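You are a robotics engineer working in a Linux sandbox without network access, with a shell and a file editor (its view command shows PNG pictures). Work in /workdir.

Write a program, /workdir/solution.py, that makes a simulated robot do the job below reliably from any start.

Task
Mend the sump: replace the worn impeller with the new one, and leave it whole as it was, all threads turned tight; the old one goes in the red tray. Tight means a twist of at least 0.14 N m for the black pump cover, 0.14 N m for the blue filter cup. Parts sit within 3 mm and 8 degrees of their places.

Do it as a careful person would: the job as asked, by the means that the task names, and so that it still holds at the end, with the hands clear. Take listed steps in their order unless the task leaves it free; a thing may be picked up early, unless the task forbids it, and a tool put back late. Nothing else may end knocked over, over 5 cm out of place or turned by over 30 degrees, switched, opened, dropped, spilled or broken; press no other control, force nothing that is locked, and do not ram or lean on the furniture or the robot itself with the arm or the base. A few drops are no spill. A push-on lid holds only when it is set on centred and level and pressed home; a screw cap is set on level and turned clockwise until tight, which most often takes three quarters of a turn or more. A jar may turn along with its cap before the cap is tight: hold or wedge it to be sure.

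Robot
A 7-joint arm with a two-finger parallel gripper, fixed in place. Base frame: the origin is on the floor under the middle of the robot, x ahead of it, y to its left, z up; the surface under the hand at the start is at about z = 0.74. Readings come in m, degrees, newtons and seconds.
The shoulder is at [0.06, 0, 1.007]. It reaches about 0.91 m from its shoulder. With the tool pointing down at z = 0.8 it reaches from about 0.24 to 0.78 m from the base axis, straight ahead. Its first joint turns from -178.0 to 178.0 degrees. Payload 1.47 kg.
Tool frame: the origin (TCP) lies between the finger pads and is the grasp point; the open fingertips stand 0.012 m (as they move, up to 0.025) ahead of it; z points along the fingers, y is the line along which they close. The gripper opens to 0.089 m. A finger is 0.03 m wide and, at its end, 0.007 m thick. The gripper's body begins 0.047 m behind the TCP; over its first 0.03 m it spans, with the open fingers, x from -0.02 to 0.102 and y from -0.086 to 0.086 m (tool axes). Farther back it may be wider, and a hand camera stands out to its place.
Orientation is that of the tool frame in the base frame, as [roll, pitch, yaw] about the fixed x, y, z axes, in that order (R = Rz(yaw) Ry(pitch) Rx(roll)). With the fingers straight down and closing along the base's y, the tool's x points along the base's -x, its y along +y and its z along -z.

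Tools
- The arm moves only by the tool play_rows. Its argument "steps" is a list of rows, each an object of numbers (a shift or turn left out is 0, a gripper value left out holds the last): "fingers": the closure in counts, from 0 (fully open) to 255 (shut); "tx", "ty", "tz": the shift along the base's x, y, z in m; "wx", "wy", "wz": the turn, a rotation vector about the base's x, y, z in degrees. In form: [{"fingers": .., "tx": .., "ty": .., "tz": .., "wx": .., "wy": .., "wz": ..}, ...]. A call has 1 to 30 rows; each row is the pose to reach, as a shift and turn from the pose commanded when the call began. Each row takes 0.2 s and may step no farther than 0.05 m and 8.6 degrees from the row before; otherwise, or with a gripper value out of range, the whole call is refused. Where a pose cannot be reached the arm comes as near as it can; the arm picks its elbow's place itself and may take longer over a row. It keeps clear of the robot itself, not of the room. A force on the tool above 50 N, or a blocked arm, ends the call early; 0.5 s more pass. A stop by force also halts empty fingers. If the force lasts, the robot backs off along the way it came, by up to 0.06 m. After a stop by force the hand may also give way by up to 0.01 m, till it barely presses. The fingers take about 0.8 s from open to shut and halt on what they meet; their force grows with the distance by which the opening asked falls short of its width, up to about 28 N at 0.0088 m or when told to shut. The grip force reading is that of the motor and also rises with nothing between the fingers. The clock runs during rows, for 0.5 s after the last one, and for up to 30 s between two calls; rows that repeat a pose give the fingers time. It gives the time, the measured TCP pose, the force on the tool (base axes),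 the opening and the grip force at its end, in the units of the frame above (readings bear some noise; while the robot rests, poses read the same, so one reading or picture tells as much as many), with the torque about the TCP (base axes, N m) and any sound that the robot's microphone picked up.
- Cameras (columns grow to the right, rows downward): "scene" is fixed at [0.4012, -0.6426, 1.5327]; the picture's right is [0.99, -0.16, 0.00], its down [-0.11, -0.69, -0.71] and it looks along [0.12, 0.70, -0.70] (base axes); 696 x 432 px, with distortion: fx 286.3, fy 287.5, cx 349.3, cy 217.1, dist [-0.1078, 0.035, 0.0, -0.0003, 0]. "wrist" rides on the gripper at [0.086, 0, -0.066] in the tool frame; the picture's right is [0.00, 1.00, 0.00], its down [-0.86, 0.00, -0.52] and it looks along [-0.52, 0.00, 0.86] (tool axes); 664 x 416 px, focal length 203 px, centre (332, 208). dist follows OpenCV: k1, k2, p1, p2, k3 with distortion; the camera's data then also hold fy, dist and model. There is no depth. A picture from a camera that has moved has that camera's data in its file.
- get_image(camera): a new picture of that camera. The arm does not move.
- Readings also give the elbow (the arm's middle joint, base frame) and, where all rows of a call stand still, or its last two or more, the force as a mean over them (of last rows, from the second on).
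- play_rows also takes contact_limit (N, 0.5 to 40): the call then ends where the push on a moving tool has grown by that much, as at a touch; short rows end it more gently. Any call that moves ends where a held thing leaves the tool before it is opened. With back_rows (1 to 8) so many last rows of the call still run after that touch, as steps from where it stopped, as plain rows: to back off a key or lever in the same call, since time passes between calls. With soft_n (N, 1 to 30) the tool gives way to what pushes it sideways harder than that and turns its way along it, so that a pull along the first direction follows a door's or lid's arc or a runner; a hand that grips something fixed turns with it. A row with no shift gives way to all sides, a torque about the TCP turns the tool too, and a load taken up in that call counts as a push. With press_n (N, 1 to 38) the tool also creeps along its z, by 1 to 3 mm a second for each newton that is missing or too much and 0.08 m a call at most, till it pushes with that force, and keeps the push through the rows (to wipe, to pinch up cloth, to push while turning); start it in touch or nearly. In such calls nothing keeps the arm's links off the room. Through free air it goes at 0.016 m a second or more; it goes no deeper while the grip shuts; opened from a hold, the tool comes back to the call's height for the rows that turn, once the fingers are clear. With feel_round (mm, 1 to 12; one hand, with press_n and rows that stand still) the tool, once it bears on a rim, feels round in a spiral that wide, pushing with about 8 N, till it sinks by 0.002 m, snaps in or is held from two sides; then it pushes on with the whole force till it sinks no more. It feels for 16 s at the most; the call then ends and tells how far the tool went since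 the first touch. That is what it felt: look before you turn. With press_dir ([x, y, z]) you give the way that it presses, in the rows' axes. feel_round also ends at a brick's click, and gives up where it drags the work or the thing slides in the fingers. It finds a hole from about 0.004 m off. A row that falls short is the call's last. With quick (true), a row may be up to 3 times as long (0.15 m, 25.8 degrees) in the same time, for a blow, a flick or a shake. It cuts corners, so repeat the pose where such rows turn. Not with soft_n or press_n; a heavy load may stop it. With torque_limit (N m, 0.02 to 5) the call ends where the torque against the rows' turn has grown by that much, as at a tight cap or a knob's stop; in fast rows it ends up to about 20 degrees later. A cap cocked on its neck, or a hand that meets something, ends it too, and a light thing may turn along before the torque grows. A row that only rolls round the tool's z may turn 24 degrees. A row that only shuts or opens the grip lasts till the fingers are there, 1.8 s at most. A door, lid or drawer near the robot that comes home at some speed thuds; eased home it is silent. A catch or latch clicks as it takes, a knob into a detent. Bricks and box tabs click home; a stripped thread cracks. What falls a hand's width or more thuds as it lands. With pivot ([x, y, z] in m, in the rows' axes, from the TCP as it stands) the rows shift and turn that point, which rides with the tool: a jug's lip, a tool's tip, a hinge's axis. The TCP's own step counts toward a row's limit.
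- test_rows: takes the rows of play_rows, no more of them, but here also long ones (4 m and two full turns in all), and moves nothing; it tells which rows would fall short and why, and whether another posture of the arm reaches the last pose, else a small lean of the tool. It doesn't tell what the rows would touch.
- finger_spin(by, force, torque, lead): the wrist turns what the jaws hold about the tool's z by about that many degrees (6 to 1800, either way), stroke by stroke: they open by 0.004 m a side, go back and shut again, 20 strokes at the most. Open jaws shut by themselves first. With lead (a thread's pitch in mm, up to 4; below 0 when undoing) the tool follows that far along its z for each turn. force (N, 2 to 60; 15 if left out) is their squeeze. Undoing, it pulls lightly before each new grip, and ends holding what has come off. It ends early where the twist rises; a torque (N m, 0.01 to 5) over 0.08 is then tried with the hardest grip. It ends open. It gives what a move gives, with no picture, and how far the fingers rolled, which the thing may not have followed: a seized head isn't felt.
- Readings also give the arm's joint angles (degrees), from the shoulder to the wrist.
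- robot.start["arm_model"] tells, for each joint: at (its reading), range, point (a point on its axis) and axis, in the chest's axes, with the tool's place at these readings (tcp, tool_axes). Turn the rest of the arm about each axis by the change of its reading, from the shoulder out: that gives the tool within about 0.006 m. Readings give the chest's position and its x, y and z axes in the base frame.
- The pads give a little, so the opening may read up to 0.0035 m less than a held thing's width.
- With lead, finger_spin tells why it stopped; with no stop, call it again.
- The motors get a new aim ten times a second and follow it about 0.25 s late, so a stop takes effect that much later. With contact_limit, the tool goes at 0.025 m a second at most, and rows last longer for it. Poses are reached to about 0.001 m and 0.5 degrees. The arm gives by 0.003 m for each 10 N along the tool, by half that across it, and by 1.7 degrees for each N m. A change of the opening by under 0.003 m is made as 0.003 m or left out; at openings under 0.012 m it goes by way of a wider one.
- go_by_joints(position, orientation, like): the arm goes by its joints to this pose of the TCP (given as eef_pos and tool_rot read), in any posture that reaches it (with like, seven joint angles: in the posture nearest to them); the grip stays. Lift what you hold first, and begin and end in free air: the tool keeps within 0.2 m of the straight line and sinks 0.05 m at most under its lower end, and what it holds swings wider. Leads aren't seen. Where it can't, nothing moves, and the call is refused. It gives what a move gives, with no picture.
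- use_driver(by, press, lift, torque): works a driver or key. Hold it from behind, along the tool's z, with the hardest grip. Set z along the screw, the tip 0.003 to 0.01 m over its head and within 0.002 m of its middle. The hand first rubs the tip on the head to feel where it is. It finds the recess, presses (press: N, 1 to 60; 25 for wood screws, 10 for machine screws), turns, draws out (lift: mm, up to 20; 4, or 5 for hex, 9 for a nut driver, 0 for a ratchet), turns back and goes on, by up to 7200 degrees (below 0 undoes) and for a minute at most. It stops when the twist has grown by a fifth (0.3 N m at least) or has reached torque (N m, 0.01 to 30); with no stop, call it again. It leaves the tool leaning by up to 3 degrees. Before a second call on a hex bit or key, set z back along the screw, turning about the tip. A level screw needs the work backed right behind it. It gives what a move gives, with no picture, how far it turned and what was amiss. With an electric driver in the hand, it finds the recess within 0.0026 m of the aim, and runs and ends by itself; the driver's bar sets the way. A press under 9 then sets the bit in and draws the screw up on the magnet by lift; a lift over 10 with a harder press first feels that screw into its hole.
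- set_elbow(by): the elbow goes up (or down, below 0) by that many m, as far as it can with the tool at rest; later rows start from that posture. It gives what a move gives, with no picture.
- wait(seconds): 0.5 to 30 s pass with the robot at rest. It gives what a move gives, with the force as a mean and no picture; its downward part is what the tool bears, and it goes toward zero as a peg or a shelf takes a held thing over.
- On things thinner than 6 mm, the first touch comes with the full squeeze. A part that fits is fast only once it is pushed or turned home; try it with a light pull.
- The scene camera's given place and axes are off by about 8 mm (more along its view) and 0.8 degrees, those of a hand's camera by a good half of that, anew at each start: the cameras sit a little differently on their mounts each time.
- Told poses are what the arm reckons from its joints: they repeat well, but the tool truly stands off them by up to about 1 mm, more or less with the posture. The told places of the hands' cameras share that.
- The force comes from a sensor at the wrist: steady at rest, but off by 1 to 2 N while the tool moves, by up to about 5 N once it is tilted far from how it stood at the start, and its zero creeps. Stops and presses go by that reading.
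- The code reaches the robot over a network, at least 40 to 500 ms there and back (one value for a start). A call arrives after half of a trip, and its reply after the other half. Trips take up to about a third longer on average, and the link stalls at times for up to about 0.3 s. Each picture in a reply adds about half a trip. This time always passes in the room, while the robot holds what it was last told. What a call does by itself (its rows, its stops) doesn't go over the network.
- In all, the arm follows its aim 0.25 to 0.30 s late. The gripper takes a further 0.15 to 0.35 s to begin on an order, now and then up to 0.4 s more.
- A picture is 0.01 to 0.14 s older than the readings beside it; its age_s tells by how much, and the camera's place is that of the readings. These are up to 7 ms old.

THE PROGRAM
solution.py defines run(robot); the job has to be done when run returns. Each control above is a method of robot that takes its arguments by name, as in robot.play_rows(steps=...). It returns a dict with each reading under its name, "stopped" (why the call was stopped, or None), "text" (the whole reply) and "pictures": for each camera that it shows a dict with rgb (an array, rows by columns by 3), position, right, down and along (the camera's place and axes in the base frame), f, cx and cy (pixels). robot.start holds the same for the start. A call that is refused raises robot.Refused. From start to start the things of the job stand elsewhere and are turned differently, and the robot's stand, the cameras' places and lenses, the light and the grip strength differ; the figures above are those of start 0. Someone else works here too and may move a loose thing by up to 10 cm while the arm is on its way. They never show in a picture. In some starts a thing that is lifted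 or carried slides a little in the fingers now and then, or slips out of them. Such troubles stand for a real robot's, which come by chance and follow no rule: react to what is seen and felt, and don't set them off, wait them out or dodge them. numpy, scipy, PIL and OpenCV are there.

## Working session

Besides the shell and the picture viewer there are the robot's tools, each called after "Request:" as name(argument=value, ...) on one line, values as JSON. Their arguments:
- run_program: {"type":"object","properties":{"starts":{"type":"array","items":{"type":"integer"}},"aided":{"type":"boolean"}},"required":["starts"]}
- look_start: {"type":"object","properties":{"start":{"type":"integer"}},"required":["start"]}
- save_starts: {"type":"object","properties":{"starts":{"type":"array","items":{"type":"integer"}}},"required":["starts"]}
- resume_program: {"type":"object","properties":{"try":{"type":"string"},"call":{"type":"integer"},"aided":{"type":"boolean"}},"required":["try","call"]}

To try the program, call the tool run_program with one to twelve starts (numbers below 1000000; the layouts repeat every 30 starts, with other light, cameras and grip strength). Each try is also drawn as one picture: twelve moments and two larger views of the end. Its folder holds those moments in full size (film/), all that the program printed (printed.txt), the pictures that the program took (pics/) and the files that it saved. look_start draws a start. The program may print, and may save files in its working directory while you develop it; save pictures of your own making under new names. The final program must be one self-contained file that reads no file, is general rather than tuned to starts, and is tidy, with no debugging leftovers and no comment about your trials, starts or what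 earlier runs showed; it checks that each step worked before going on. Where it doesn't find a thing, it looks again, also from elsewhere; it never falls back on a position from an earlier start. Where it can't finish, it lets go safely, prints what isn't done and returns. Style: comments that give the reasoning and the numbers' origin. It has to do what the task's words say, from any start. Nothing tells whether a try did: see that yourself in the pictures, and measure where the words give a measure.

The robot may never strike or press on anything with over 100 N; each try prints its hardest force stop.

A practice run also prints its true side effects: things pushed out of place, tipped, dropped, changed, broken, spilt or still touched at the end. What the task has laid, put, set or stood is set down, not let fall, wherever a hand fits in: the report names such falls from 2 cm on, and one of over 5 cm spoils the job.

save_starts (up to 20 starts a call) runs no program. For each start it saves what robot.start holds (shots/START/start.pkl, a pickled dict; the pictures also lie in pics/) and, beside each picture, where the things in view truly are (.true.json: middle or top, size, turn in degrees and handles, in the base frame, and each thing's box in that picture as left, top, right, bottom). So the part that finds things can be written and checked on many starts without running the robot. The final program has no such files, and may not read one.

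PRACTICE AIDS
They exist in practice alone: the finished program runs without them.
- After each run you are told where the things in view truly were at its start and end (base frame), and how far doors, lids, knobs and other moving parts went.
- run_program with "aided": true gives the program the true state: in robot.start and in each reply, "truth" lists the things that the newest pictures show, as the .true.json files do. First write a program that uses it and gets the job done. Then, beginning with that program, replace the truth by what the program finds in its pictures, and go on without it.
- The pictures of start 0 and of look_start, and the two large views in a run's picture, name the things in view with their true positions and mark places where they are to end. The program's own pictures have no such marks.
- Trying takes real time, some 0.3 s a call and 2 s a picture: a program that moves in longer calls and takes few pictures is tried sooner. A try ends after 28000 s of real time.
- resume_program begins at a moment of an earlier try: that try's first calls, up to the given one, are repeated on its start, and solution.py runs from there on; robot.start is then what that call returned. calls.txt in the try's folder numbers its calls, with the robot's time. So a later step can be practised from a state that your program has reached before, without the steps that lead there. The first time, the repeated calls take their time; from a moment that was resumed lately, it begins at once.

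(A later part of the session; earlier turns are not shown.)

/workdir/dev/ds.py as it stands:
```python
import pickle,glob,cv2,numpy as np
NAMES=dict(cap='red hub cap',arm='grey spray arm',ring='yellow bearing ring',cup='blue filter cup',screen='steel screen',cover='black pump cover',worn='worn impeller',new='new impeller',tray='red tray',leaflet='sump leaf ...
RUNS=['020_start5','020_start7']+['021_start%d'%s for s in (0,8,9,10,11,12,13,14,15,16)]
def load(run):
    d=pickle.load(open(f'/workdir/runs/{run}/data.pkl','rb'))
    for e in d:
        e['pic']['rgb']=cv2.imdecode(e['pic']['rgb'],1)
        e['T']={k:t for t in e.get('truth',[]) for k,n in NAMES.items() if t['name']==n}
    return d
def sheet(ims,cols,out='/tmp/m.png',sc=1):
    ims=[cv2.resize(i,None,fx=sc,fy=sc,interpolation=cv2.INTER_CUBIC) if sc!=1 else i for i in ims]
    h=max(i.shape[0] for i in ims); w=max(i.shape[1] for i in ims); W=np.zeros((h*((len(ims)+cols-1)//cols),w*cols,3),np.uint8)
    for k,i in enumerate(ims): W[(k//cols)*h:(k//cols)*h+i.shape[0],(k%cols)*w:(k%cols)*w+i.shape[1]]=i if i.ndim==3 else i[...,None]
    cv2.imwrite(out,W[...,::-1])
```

View /tmp/m.png

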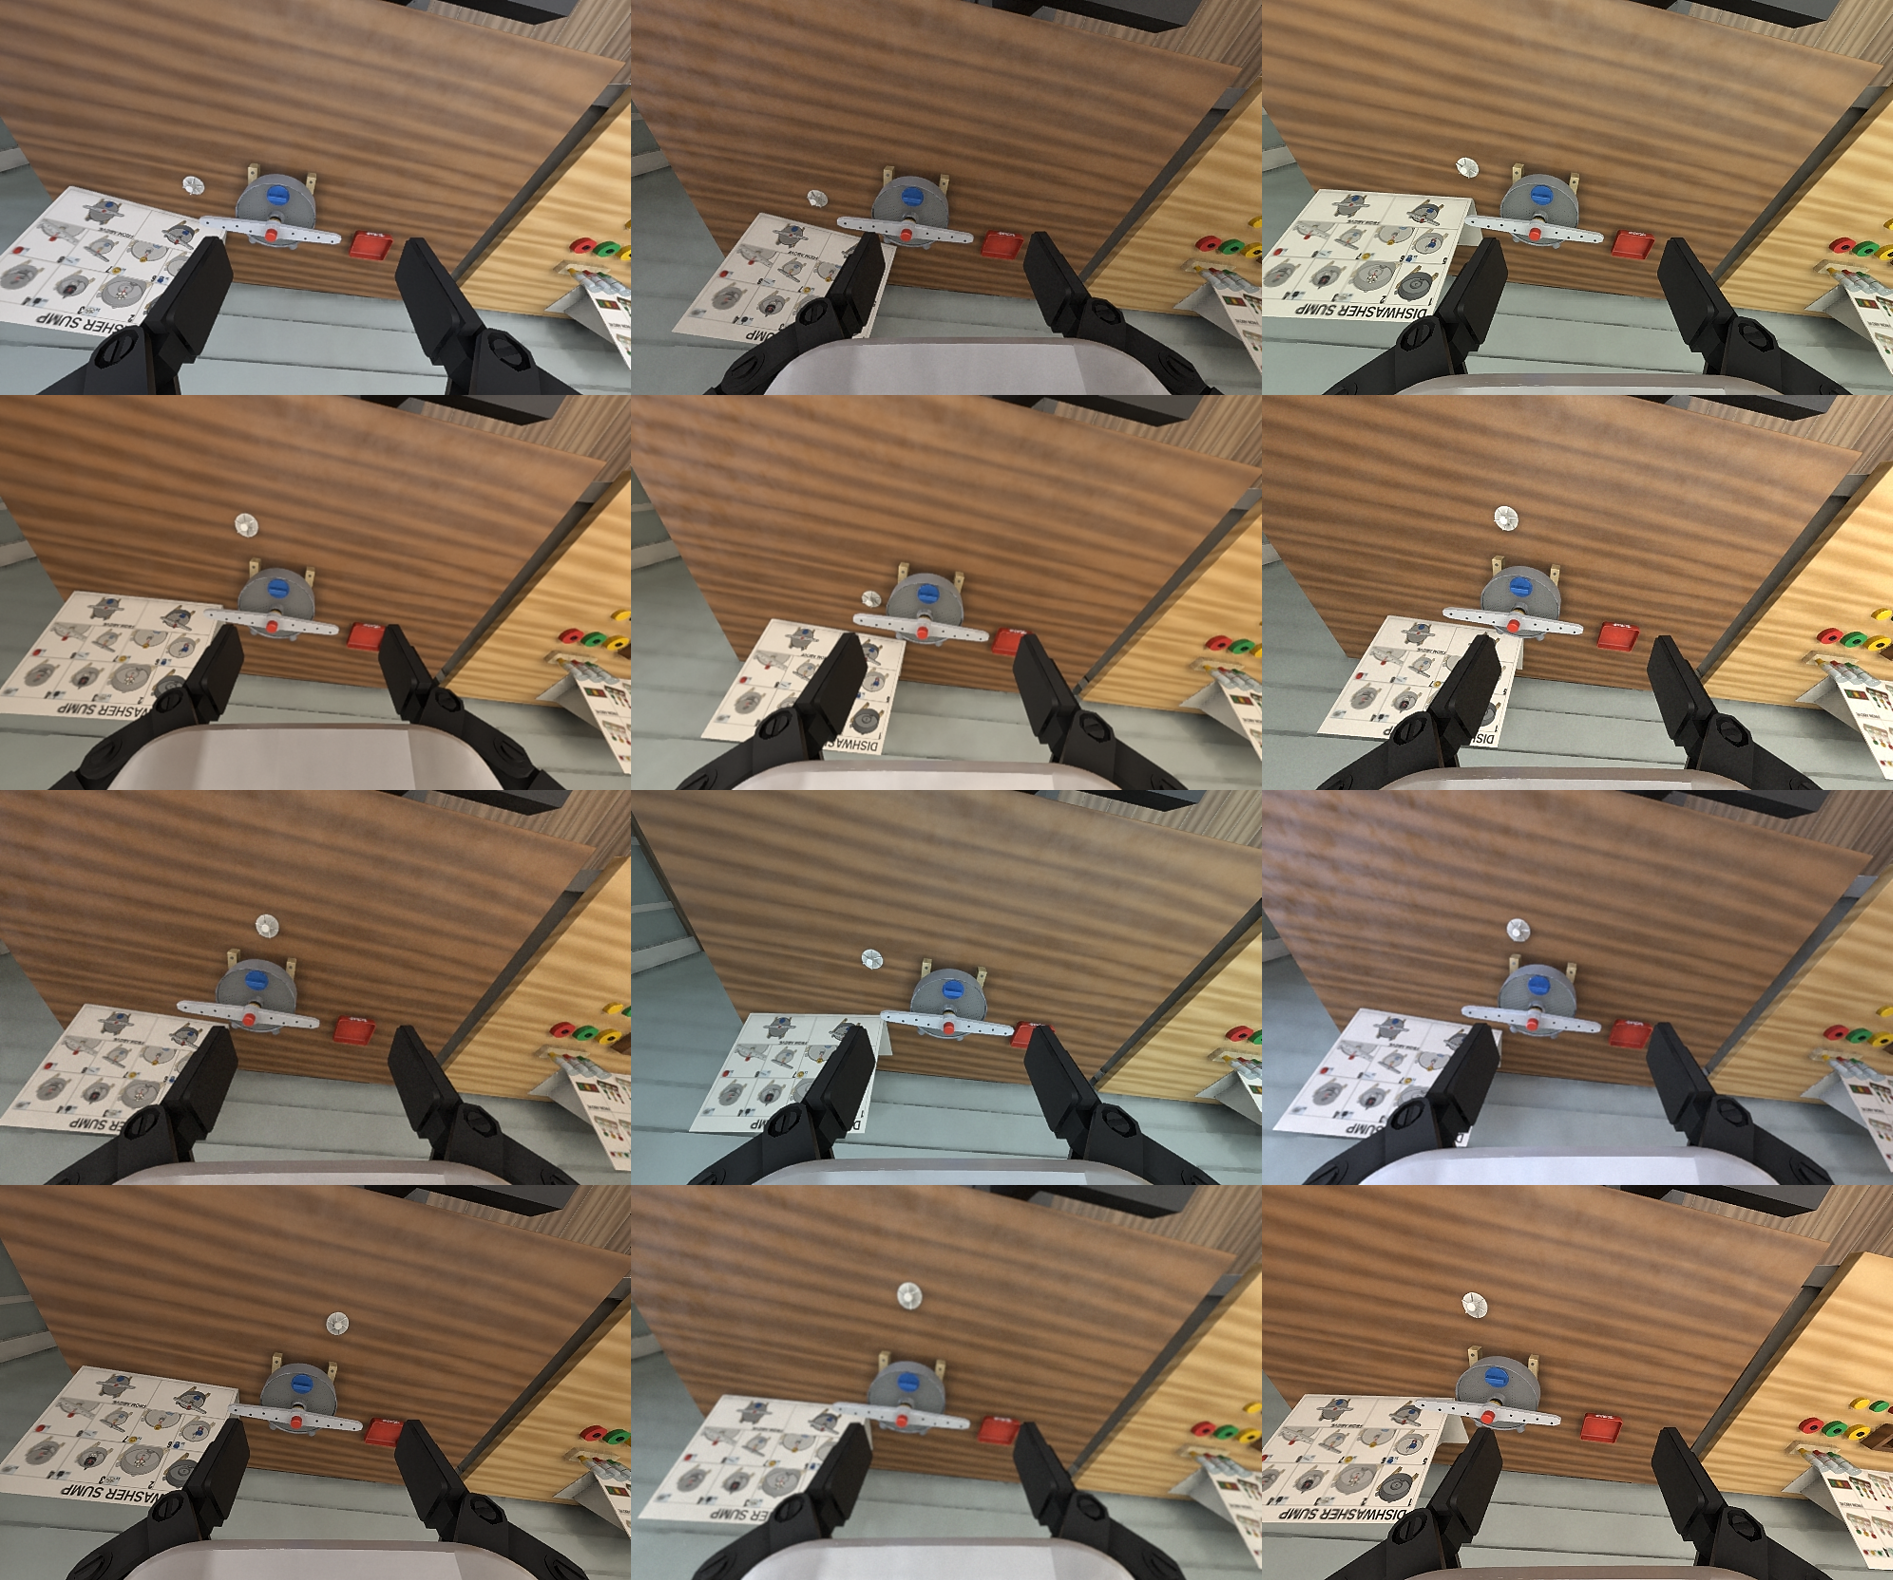

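```bash
cd /workdir; python3 - <<'E'
import sys; sys.path.insert(0,'dev')
from ds import *
d=load('021_start10')
print([(i,e['tag'],e['part']) for i,e in enumerate(d) if e['tag'] in('low','carry','shaft','tray')])
ims=[]
for k in ('cap','arm','ring','cup','screen','cover'):
    L=[e for e in d if e['part']==k]
    lo=[e for e in L if e['tag']=='low'][-1]; ca=[e for e in L if e['tag']=='carry']
    ims+=[lo['pic']['rgb'][130:330,232:432],ca[0]['pic']['rgb'][160:360,232:432],ca[1]['pic']['rgb'][160:360,232:432]]
sheet(ims,6,sc=1.65)
E
```

```text
[(8, 'low', 'cap'), (10, 'carry', 'cap'), (12, 'low', 'arm'), (14, 'carry', 'arm'), (16, 'low', 'ring'), (18, 'carry', 'ring'), (20, 'low', 'cup'), (22, 'carry', 'cup'), (24, 'low', 'screen'), (26, 'carry', 'screen'), (28, 'low', 'cover'), (30, 'carry', 'cover'), (32, 'low', 'worn'), (34, 'tray', 'worn'), (35, 'tray', None), (36, 'shaft', None), (38, 'low', 'new'), (40, 'carry', 'new'), (44, 'low', 'cover'), (46, 'carry', 'cover'), (50, 'low', 'screen'), (52, 'carry', 'screen'), (56, 'low', 'cup'), (58, 'carry', 'cup'), (62, 'low', 'ring'), (64, 'carry', 'ring'), (68, 'low', 'arm'), (70, 'carry', 'arm'), (74, 'low', 'cap'), (76, 'carry', 'cap')]
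```

View /tmp/m.png

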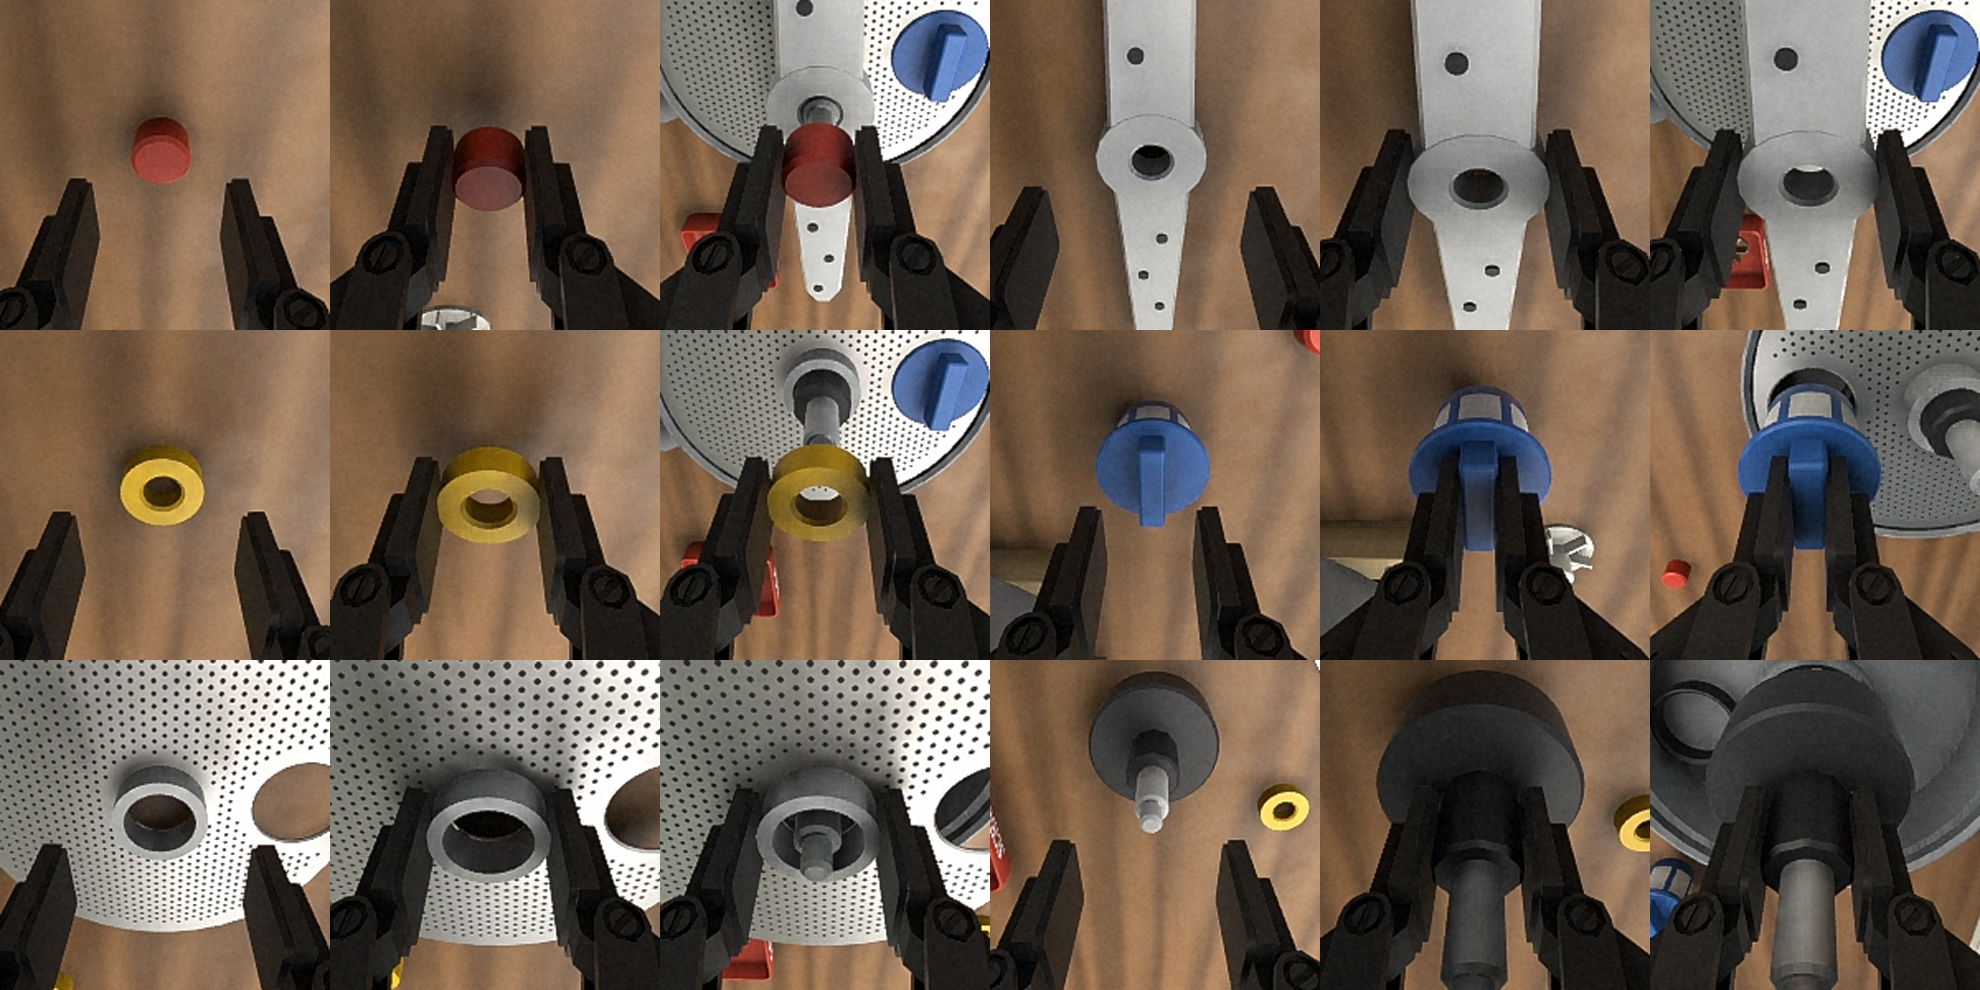

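```bash
cd /workdir; python3 - <<'E'
import sys; sys.path.insert(0,'dev')
from ds import *
ims=[]
for r in ('021_start10','020_start7','021_start13'):
    d=load(r)
    f=lambda tag,p,i=-1:[e for e in d if e['tag']==tag and e['part']==p][i]['pic']['rgb']
    ims+=[f('low','worn',0)[150:270,272:392],f('shaft',None)[130:250,272:392],f('low','new')[160:280,272:392],f('carry','new')[200:320,272:392],f('done','new')[130:250,272:392],f('tray','worn')[200:320,272:392]]
sheet(ims,6,sc=2.7)
E
```

```text
(no output)
```

View /tmp/m.png

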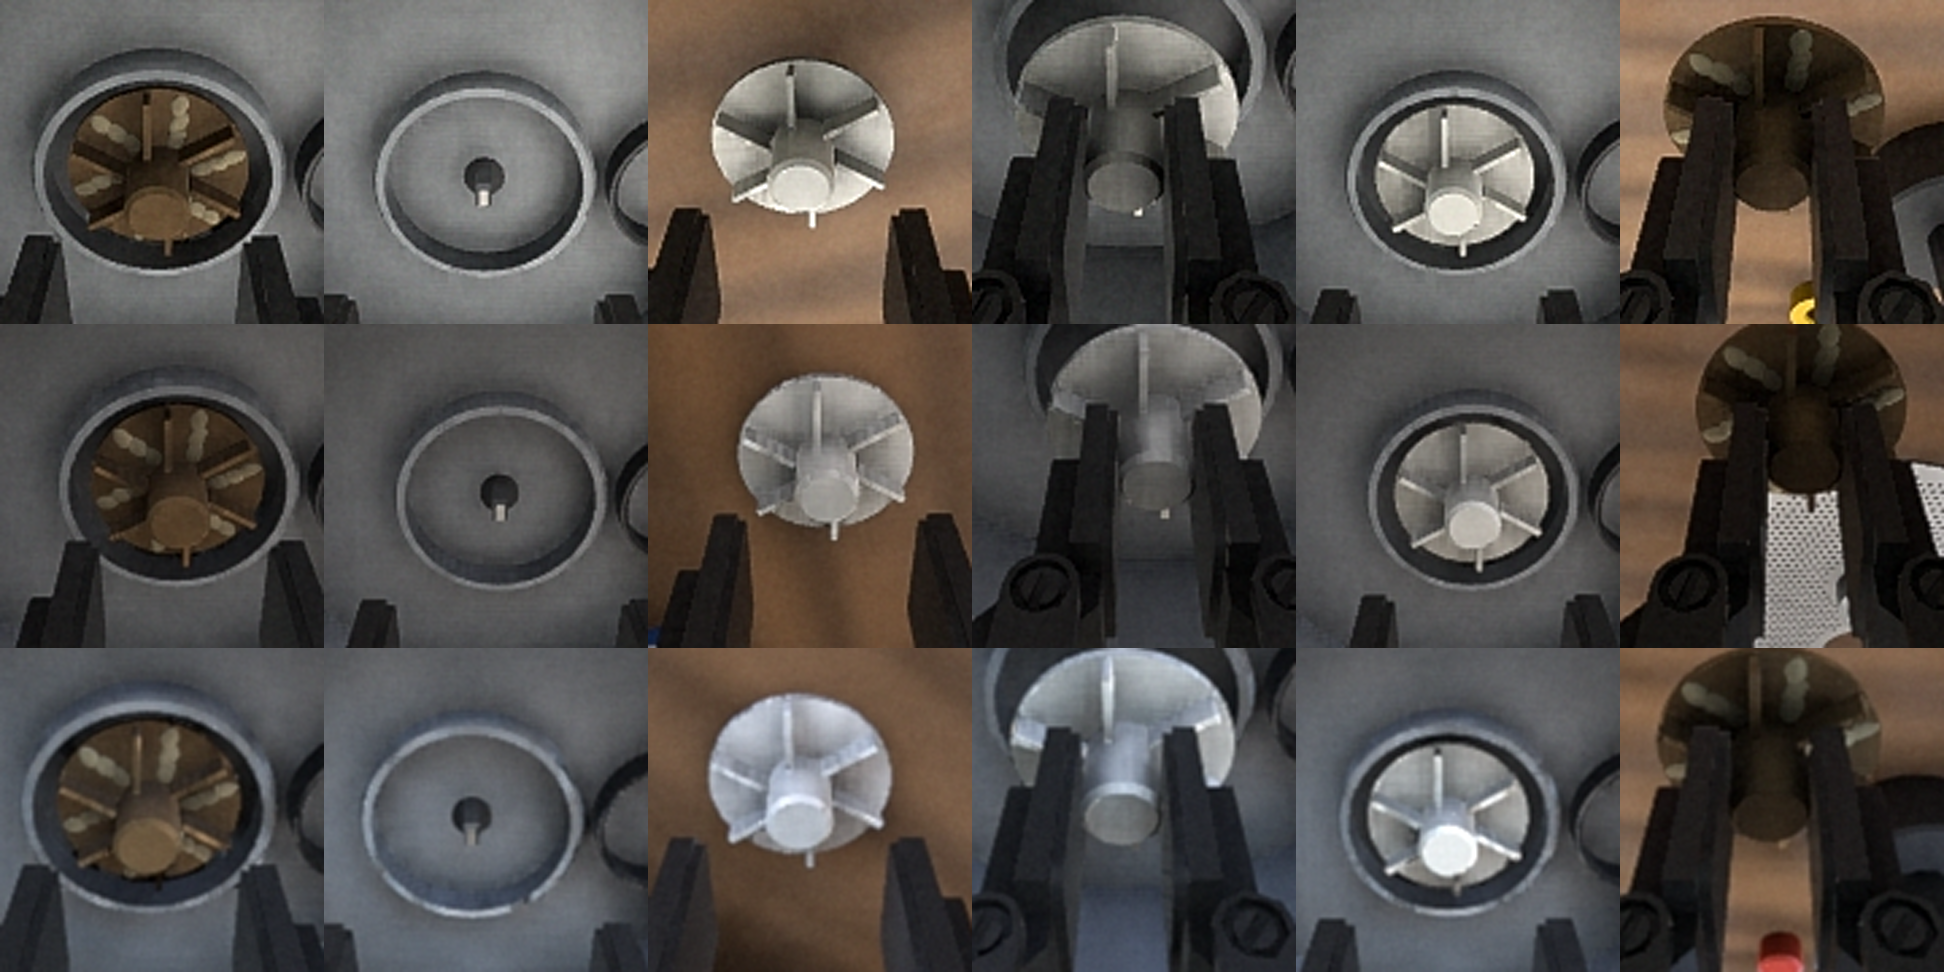

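```bash
cd /workdir; python3 - <<'E'
import sys; sys.path.insert(0,'dev')
from ds import *
from scipy.spatial.transform import Rotation as Ro
np.set_printoptions(precision=3,suppress=True,linewidth=170)
for r in RUNS:
    d=load(r); M=[];W=[]
    for e in d:
        p=e['pic'];n=e['now'];R=Ro.from_euler('xyz',n['tool_rot'],degrees=True).as_matrix()
        C=np.array([p['right'],p['down'],p['along']]).T
        M.append(np.r_[R.T@(np.array(p['position'])-n['eef_pos'])*1000,Ro.from_matrix(R.T@C).as_euler('xyz',degrees=True)])
        im=p['rgb'][:260].reshape(-1,3).astype(float)+1; m=(im[:,0]>1.12*im[:,1])&(im[:,1]>1.1*im[:,2])&(im[:,0]<1.8*im[:,1])
        w=np.median(im[m],0); W.append([w[1],np.log(w[0]/w[1]),np.log(w[2]/w[1])])
    M=np.array(M);W=np.array(W)
    print(r[4:],np.median(M,0),M.std(0).round(2),'wood',np.median(W,0),W.std(0))
E
```

```text
start5 [ 86.286  -0.4   -65.199 -31.1    -0.018  90.049] [0.38 0.33 0.41 0.05 0.06 0.03] wood [98.     0.25  -0.226] [7.498 0.018 0.05 ]
start7 [ 86.487   0.312 -65.5   -31.096  -0.03   90.006] [0.25 0.25 0.29 0.04 0.05 0.05] wood [77.     0.288 -0.301] [5.386 0.013 0.033]
start0 [ 86.614   0.272 -65.347 -31.19    0.047  89.983] [0.31 0.31 0.33 0.06 0.06 0.04] wood [101.5     0.251  -0.345] [8.248 0.017 0.048]
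start8 [ 84.89   -0.207 -62.552 -31.135   0.063  90.032] [0.24 0.26 0.3  0.04 0.05 0.04] wood [86.     0.333 -0.375] [6.892 0.02  0.055]
start9 [ 86.4     0.332 -65.426 -31.131  -0.029  89.923] [0.22 0.28 0.29 0.03 0.04 0.04] wood [90.     0.301 -0.327] [6.35  0.014 0.031]
start10 [ 86.113   0.061 -65.45  -31.131   0.007  90.011] [0.3  0.25 0.31 0.03 0.03 0.04] wood [112.      0.234  -0.244] [10.649  0.025  0.05 ]
start11 [ 86.273  -0.442 -65.101 -31.191   0.085  89.931] [0.26 0.35 0.25 0.06 0.07 0.03] wood [85.     0.299 -0.322] [7.361 0.02  0.04 ]
start12 [ 86.166  -0.029 -65.552 -31.178  -0.046  90.074] [0.29 0.26 0.28 0.04 0.05 0.04] wood [86.     0.19  -0.259] [7.472 0.012 0.035]
start13 [ 86.723  -0.189 -65.499 -31.139  -0.035  89.891] [0.27 0.22 0.3  0.04 0.04 0.04] wood [95.     0.242 -0.269] [8.023 0.009 0.022]
start14 [ 86.8     0.22  -65.2   -31.11    0.05   89.979] [0.32 0.24 0.31 0.05 0.05 0.03] wood [79.     0.315 -0.365] [6.255 0.017 0.048]
start15 [ 86.1     0.169 -65.354 -31.093   0.073  89.952] [0.28 0.26 0.32 0.06 0.06 0.03] wood [86.5    0.238 -0.267] [7.771 0.019 0.041]
start16 [ 86.126  -0.256 -65.275 -31.087  -0.     90.006] [0.34 0.35 0.33 0.06 0.06 0.05] wood [106.      0.315  -0.353] [8.154 0.02  0.043]
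```

```bash
cd /workdir; cat > dev/shapes.py <<'E'
import cv2
import numpy as np
from scipy.optimize import least_squares
from scipy.spatial.transform import Rotation

MM = 0.001


def frame(place=(0, 0, 0), turn=(0, 0, 0)):
    """A 4 x 4 pose from a place (m) and a rotation vector (degrees)."""
    pose = np.eye(4)
    pose[:3, :3] = Rotation.from_rotvec(turn, degrees=True).as_matrix()
    pose[:3, 3] = place
    return pose


def carried(pose, points):
    return points @ pose[:3, :3].T + pose[:3, 3]


class Solid:
    """An outline drawn up from one height to another. Its edges are rows of
    [point, direction, normal of one face, normal of the other face]."""

    def __init__(self, low, high, colour):
        self.low, self.high, self.colour = low * MM, high * MM, colour

    def distance(self, points):
        z = points[..., 2]
        return np.maximum(self.outside(points[..., :2]), np.maximum(self.low - z, z - self.high))

    def rims(self, points, normals, which):
        """The edges round the outline, at the top (t) and the bottom (b)."""
        rows = []
        for letter, z, up in (("t", self.high, 1), ("b", self.low, -1)):
            if letter in which:
                edge = np.zeros((len(points), 4, 3))
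                edge[:, 0, :2], edge[:, 0, 2] = points, z
                edge[:, 1, :2] = normals[:, ::-1] * [-1, 1]
                edge[:, 2, :2], edge[:, 3, 2] = normals, up
                rows.append(edge)
        return np.concatenate(rows) if rows else np.zeros((0, 4, 3))


class Disc(Solid):
    def __init__(self, radius, low, high, rims="tb", bore=0, at=(0, 0), colour=None):
        super().__init__(low, high, colour)
        self.radius, self.bore, self.at = radius * MM, bore * MM, np.array(at) * MM
        self.edges = self.circle(self.radius, 1, rims)
        if bore:
            self.edges = np.r_[self.edges, self.circle(self.bore, -1, "t" if "i" in rims else "")]

    def circle(self, radius, side, which):
        angles = np.linspace(0, 2 * np.pi, int(8 * np.sqrt(radius / MM)) + 8, endpoint=False)
        ways = np.c_[np.cos(angles), np.sin(angles)]
        return self.rims(self.at + radius * ways, side * ways, which)

    def outside(self, xy):
        r = np.linalg.norm(xy - self.at, axis=-1)
        return np.maximum(r - self.radius, self.bore - r) if self.bore else r - self.radius

    def flanks(self, eye):
        """The two lines where the round wall turns away from the eye."""
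        way = eye[:2] - self.at
        heights = np.arange(self.low + 2 * MM, self.high - MM, 2 * MM)
        if np.linalg.norm(way) <= self.radius or not len(heights):
            return np.zeros((0, 4, 3))
        angles = np.arctan2(way[1], way[0]) + np.array([-1, 1]) * np.arccos(self.radius / np.linalg.norm(way))
        edge = np.zeros((2, len(heights), 4, 3))
        edge[..., 0, :2] = (self.at + self.radius * np.c_[np.cos(angles), np.sin(angles)])[:, None]
        edge[..., 0, 2], edge[..., 1, 2] = heights, 1
        return edge.reshape(-1, 4, 3)


class Slab(Solid):
    """The corners go anticlockwise round a convex outline."""

    def __init__(self, corners, low, high, rims="tb", turn=0, colour=None):
        super().__init__(low, high, colour)
        self.corners = np.array(corners, float) @ frame(turn=(0, 0, turn))[:2, :2].T * MM
        sides = np.roll(self.corners, -1, axis=0) - self.corners
        lengths = np.linalg.norm(sides, axis=1)
        self.normals = sides[:, ::-1] * [1, -1] / lengths[:, None]
        counts = np.round(lengths / max(3 * MM, lengths.max() / 24)).astype(int)
        side = np.repeat(np.arange(len(sides)), counts)
        shares = np.concatenate([(np.arange(n) + 0.5) / max(n, 1) for n in counts])
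        self.edges = self.rims(self.corners[side] + shares[:, None] * sides[side], self.normals[side], rims)

    def outside(self, xy):
        return (xy @ self.normals.T - np.sum(self.normals * self.corners, axis=1)).max(axis=-1)

    def flanks(self, eye):
        return np.zeros((0, 4, 3))


def box(x0, x1, y0, y1, low, high, **more):
    return Slab([(x0, y0), (x1, y0), (x1, y1), (x0, y1)], low, high, **more)


def hidden(solids, points, eye):
    """Which points have one of the solids between them and the eye (all in the solids' frame)."""
    rays = eye - points
    rise = np.where(np.abs(rays[:, 2]) < 1e-6, 1e-6, rays[:, 2])
    first = 1.5 * MM / np.linalg.norm(rays, axis=1)
    result = np.zeros(len(points), bool)
    for solid in solids:
        ends = (np.array([[solid.low], [solid.high]]) - points[:, 2]) / rise
        near, far = np.maximum(ends.min(axis=0), first), np.minimum(ends.max(axis=0), 1)
        crossing = np.flatnonzero(near < far)
        along = np.linspace(near[crossing], far[crossing], 16)
        inside = solid.outside(points[crossing, :2] + along[..., None] * rays[crossing, :2]) < -0.2 * MM
        result[crossing] |= inside.any(axis=0)
    return result
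E
cat > dev/t1.py <<'E'
import sys; sys.path.insert(0,'/workdir/dev')
from ds import *
exec(open('/workdir/dev/shapes.py').read())
def cam(p):
    T=np.eye(4); T[:3,:3]=Rotation.from_matrix(np.array([p['right'],p['down'],p['along']]).T).as_matrix(); T[:3,3]=p['position']; return T
def proj(p,C,P):
    X=carried(np.linalg.inv(C),P); return X[:,:2]/X[:,2:]*p['f']+[p['cx']-.5,p['cy']-.5]
E
python3 - <<'E'
exec(open('/workdir/dev/t1.py').read())
d=load('021_start10'); ims=[]
for e in d[2:7]+[d[32]]:
    p=e['pic']; C=cam(p); im=cv2.resize(p['rgb'],None,fx=2,fy=2,interpolation=cv2.INTER_CUBIC)
    S=frame([0.65,-0.31,0.74],(0,0,-90))
    for s in [Disc(100,80,80,'t'),Disc(13,133,150),Disc(27,78,78,'t',at=(0,-66))]:
        for q in proj(p,C,carried(S,s.edges[:,0])): cv2.circle(im,tuple(np.round((q+.5)*2-.5).astype(int)),1,(0,255,0),-1)
    c=np.round(proj(p,C,np.array([[0.65,-0.31,0.82]]))[0]*2).astype(int); x,y=np.clip(c-[320,300],0,[1328-640,832-600])
    ims.append(im[y:y+600,x:x+640])
sheet(ims,3)
E
```

```text
(no output)
```

View /tmp/m.png

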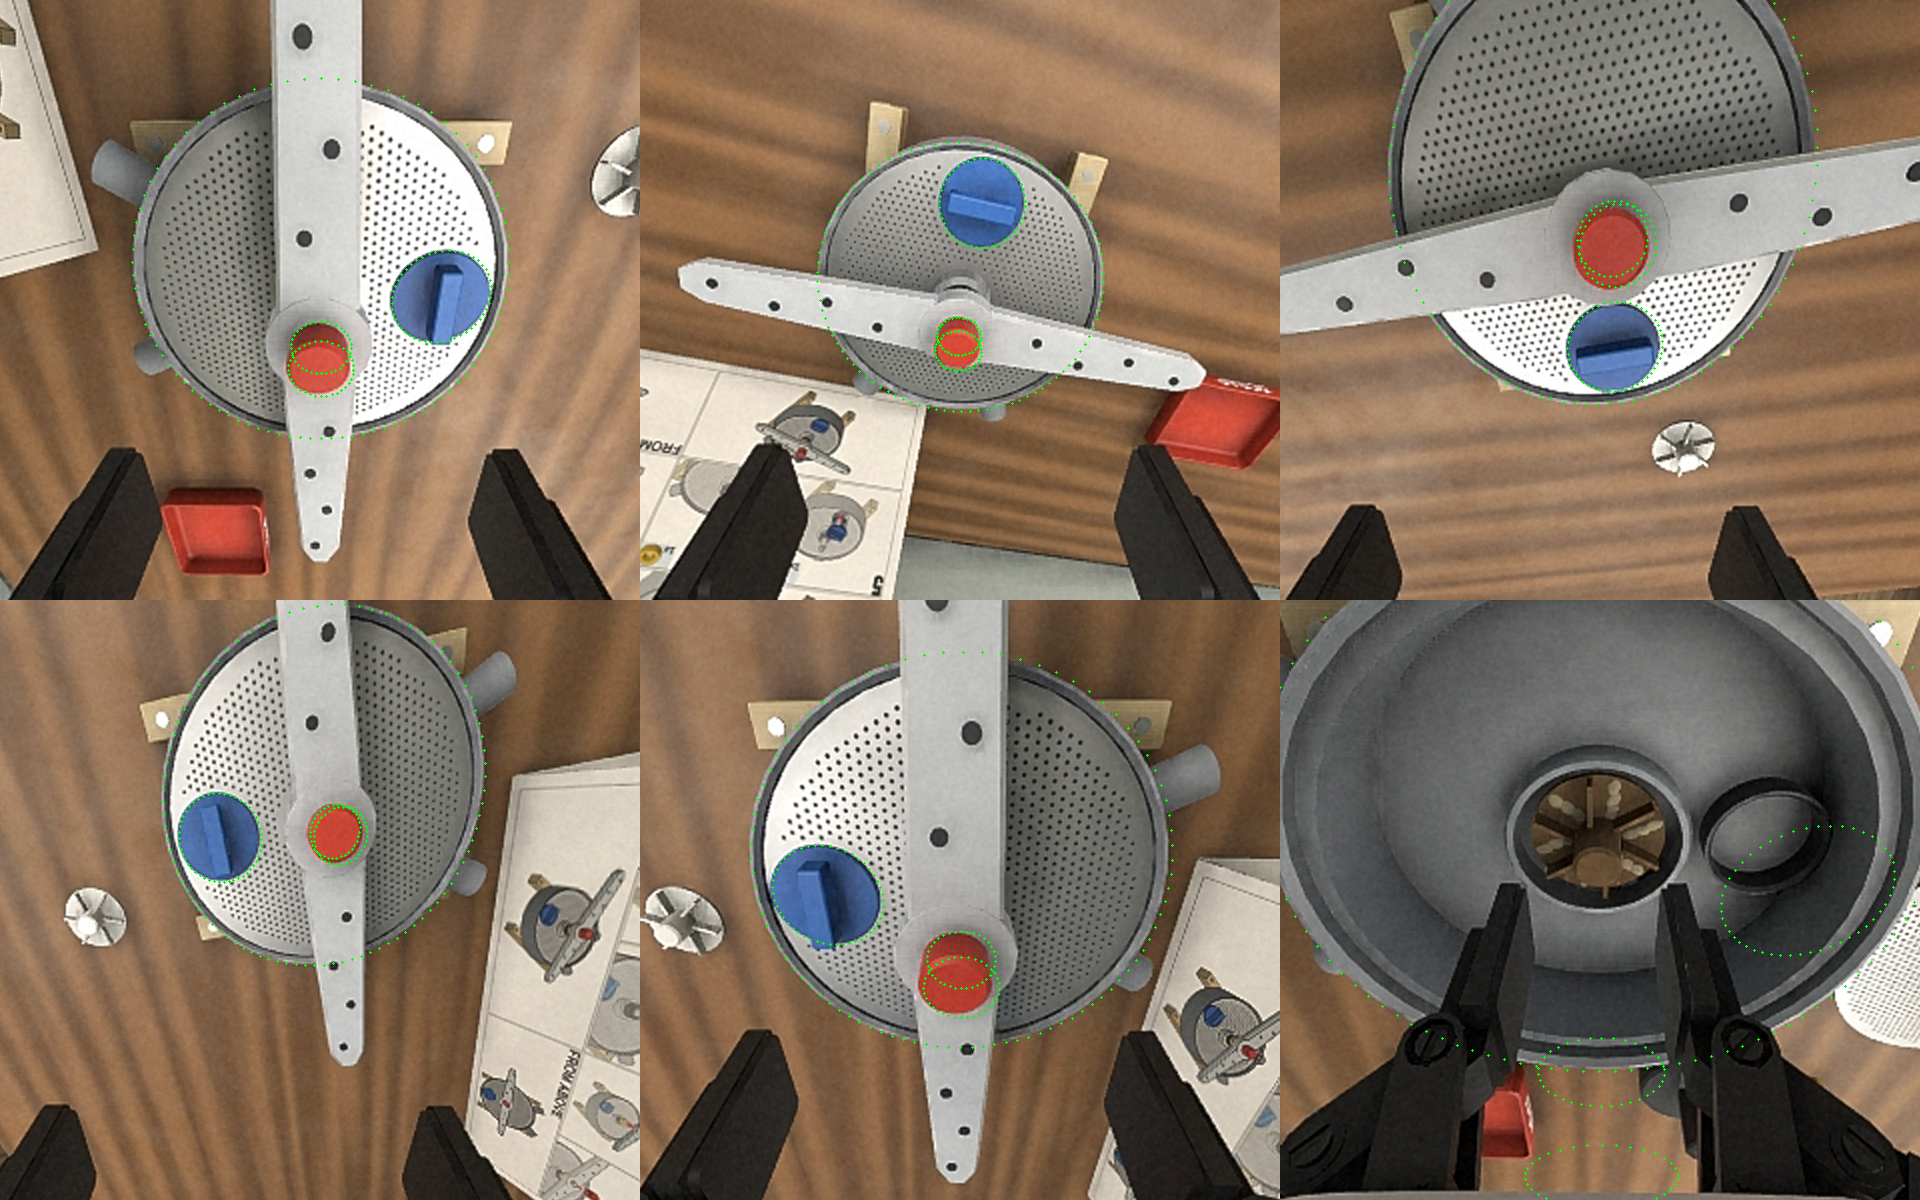

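```bash
cd /workdir; python3 - <<'E'
exec(open('/workdir/dev/t1.py').read())
d=load('021_start10'); ims=[]
def rect(e,pose,z,w,h,res):
    p=e['pic']; C=cam(p); X,Y=np.meshgrid(np.arange(-w,w,res),-np.arange(-h,h,res))
    P=carried(pose,np.c_[X.ravel(),Y.ravel(),np.full(X.size,z)]*MM); q=proj(p,C,P).astype(np.float32).reshape(*X.shape,2)
    im=cv2.remap(p['rgb'],q[...,0],q[...,1],cv2.INTER_CUBIC)
    for x in range(-w+w%10,w,10):
        for y in range(-h+h%10,h,10): cv2.circle(im,(int((x+w)/res),int((h-y)/res)),2 if x%50==0 and y%50==0 else 1,(0,255,0),-1)
    return im
S=frame([0.65,-0.31,0.74],(0,0,-90))
a=rect(d[5],S,130,175,35,0.19); b=rect(d[3],S,130,175,35,0.19)
e=d[38]; t=e['T']['new']; P=frame([*t['centre'][:2],.74],(0,0,t['yaw']))
c=rect(e,P,10,35,35,0.19); e=d[20]; c2=rect(e,frame([0.584,-0.31,.776],(0,0,-90)),58,35,35,0.19)
e=d[36]; c3=rect(e,S,48,45,35,0.19); e=d[35]; c4=rect(e,frame([0.76,-0.01,.74],(0,0,-90)),25,70,60,0.325)
row=np.zeros_like(a); x=0
for i in (c,c2,c3,c4): row[:i.shape[0],x:x+i.shape[1]]=i[:row.shape[0]]; x+=i.shape[1]+5
sheet([a,b,row],1)
print(d[35]['T']['tray'],d[0]['T'].get('leaflet'))
E
```

```text
{'name': 'red tray', 'centre': [0.76, -0.01, 0.752], 'size': [0.12, 0.1, 0.025], 'yaw': -90.0, 'tilt': 0, 'foot_top_z': [0.74, 0.765]} None
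```

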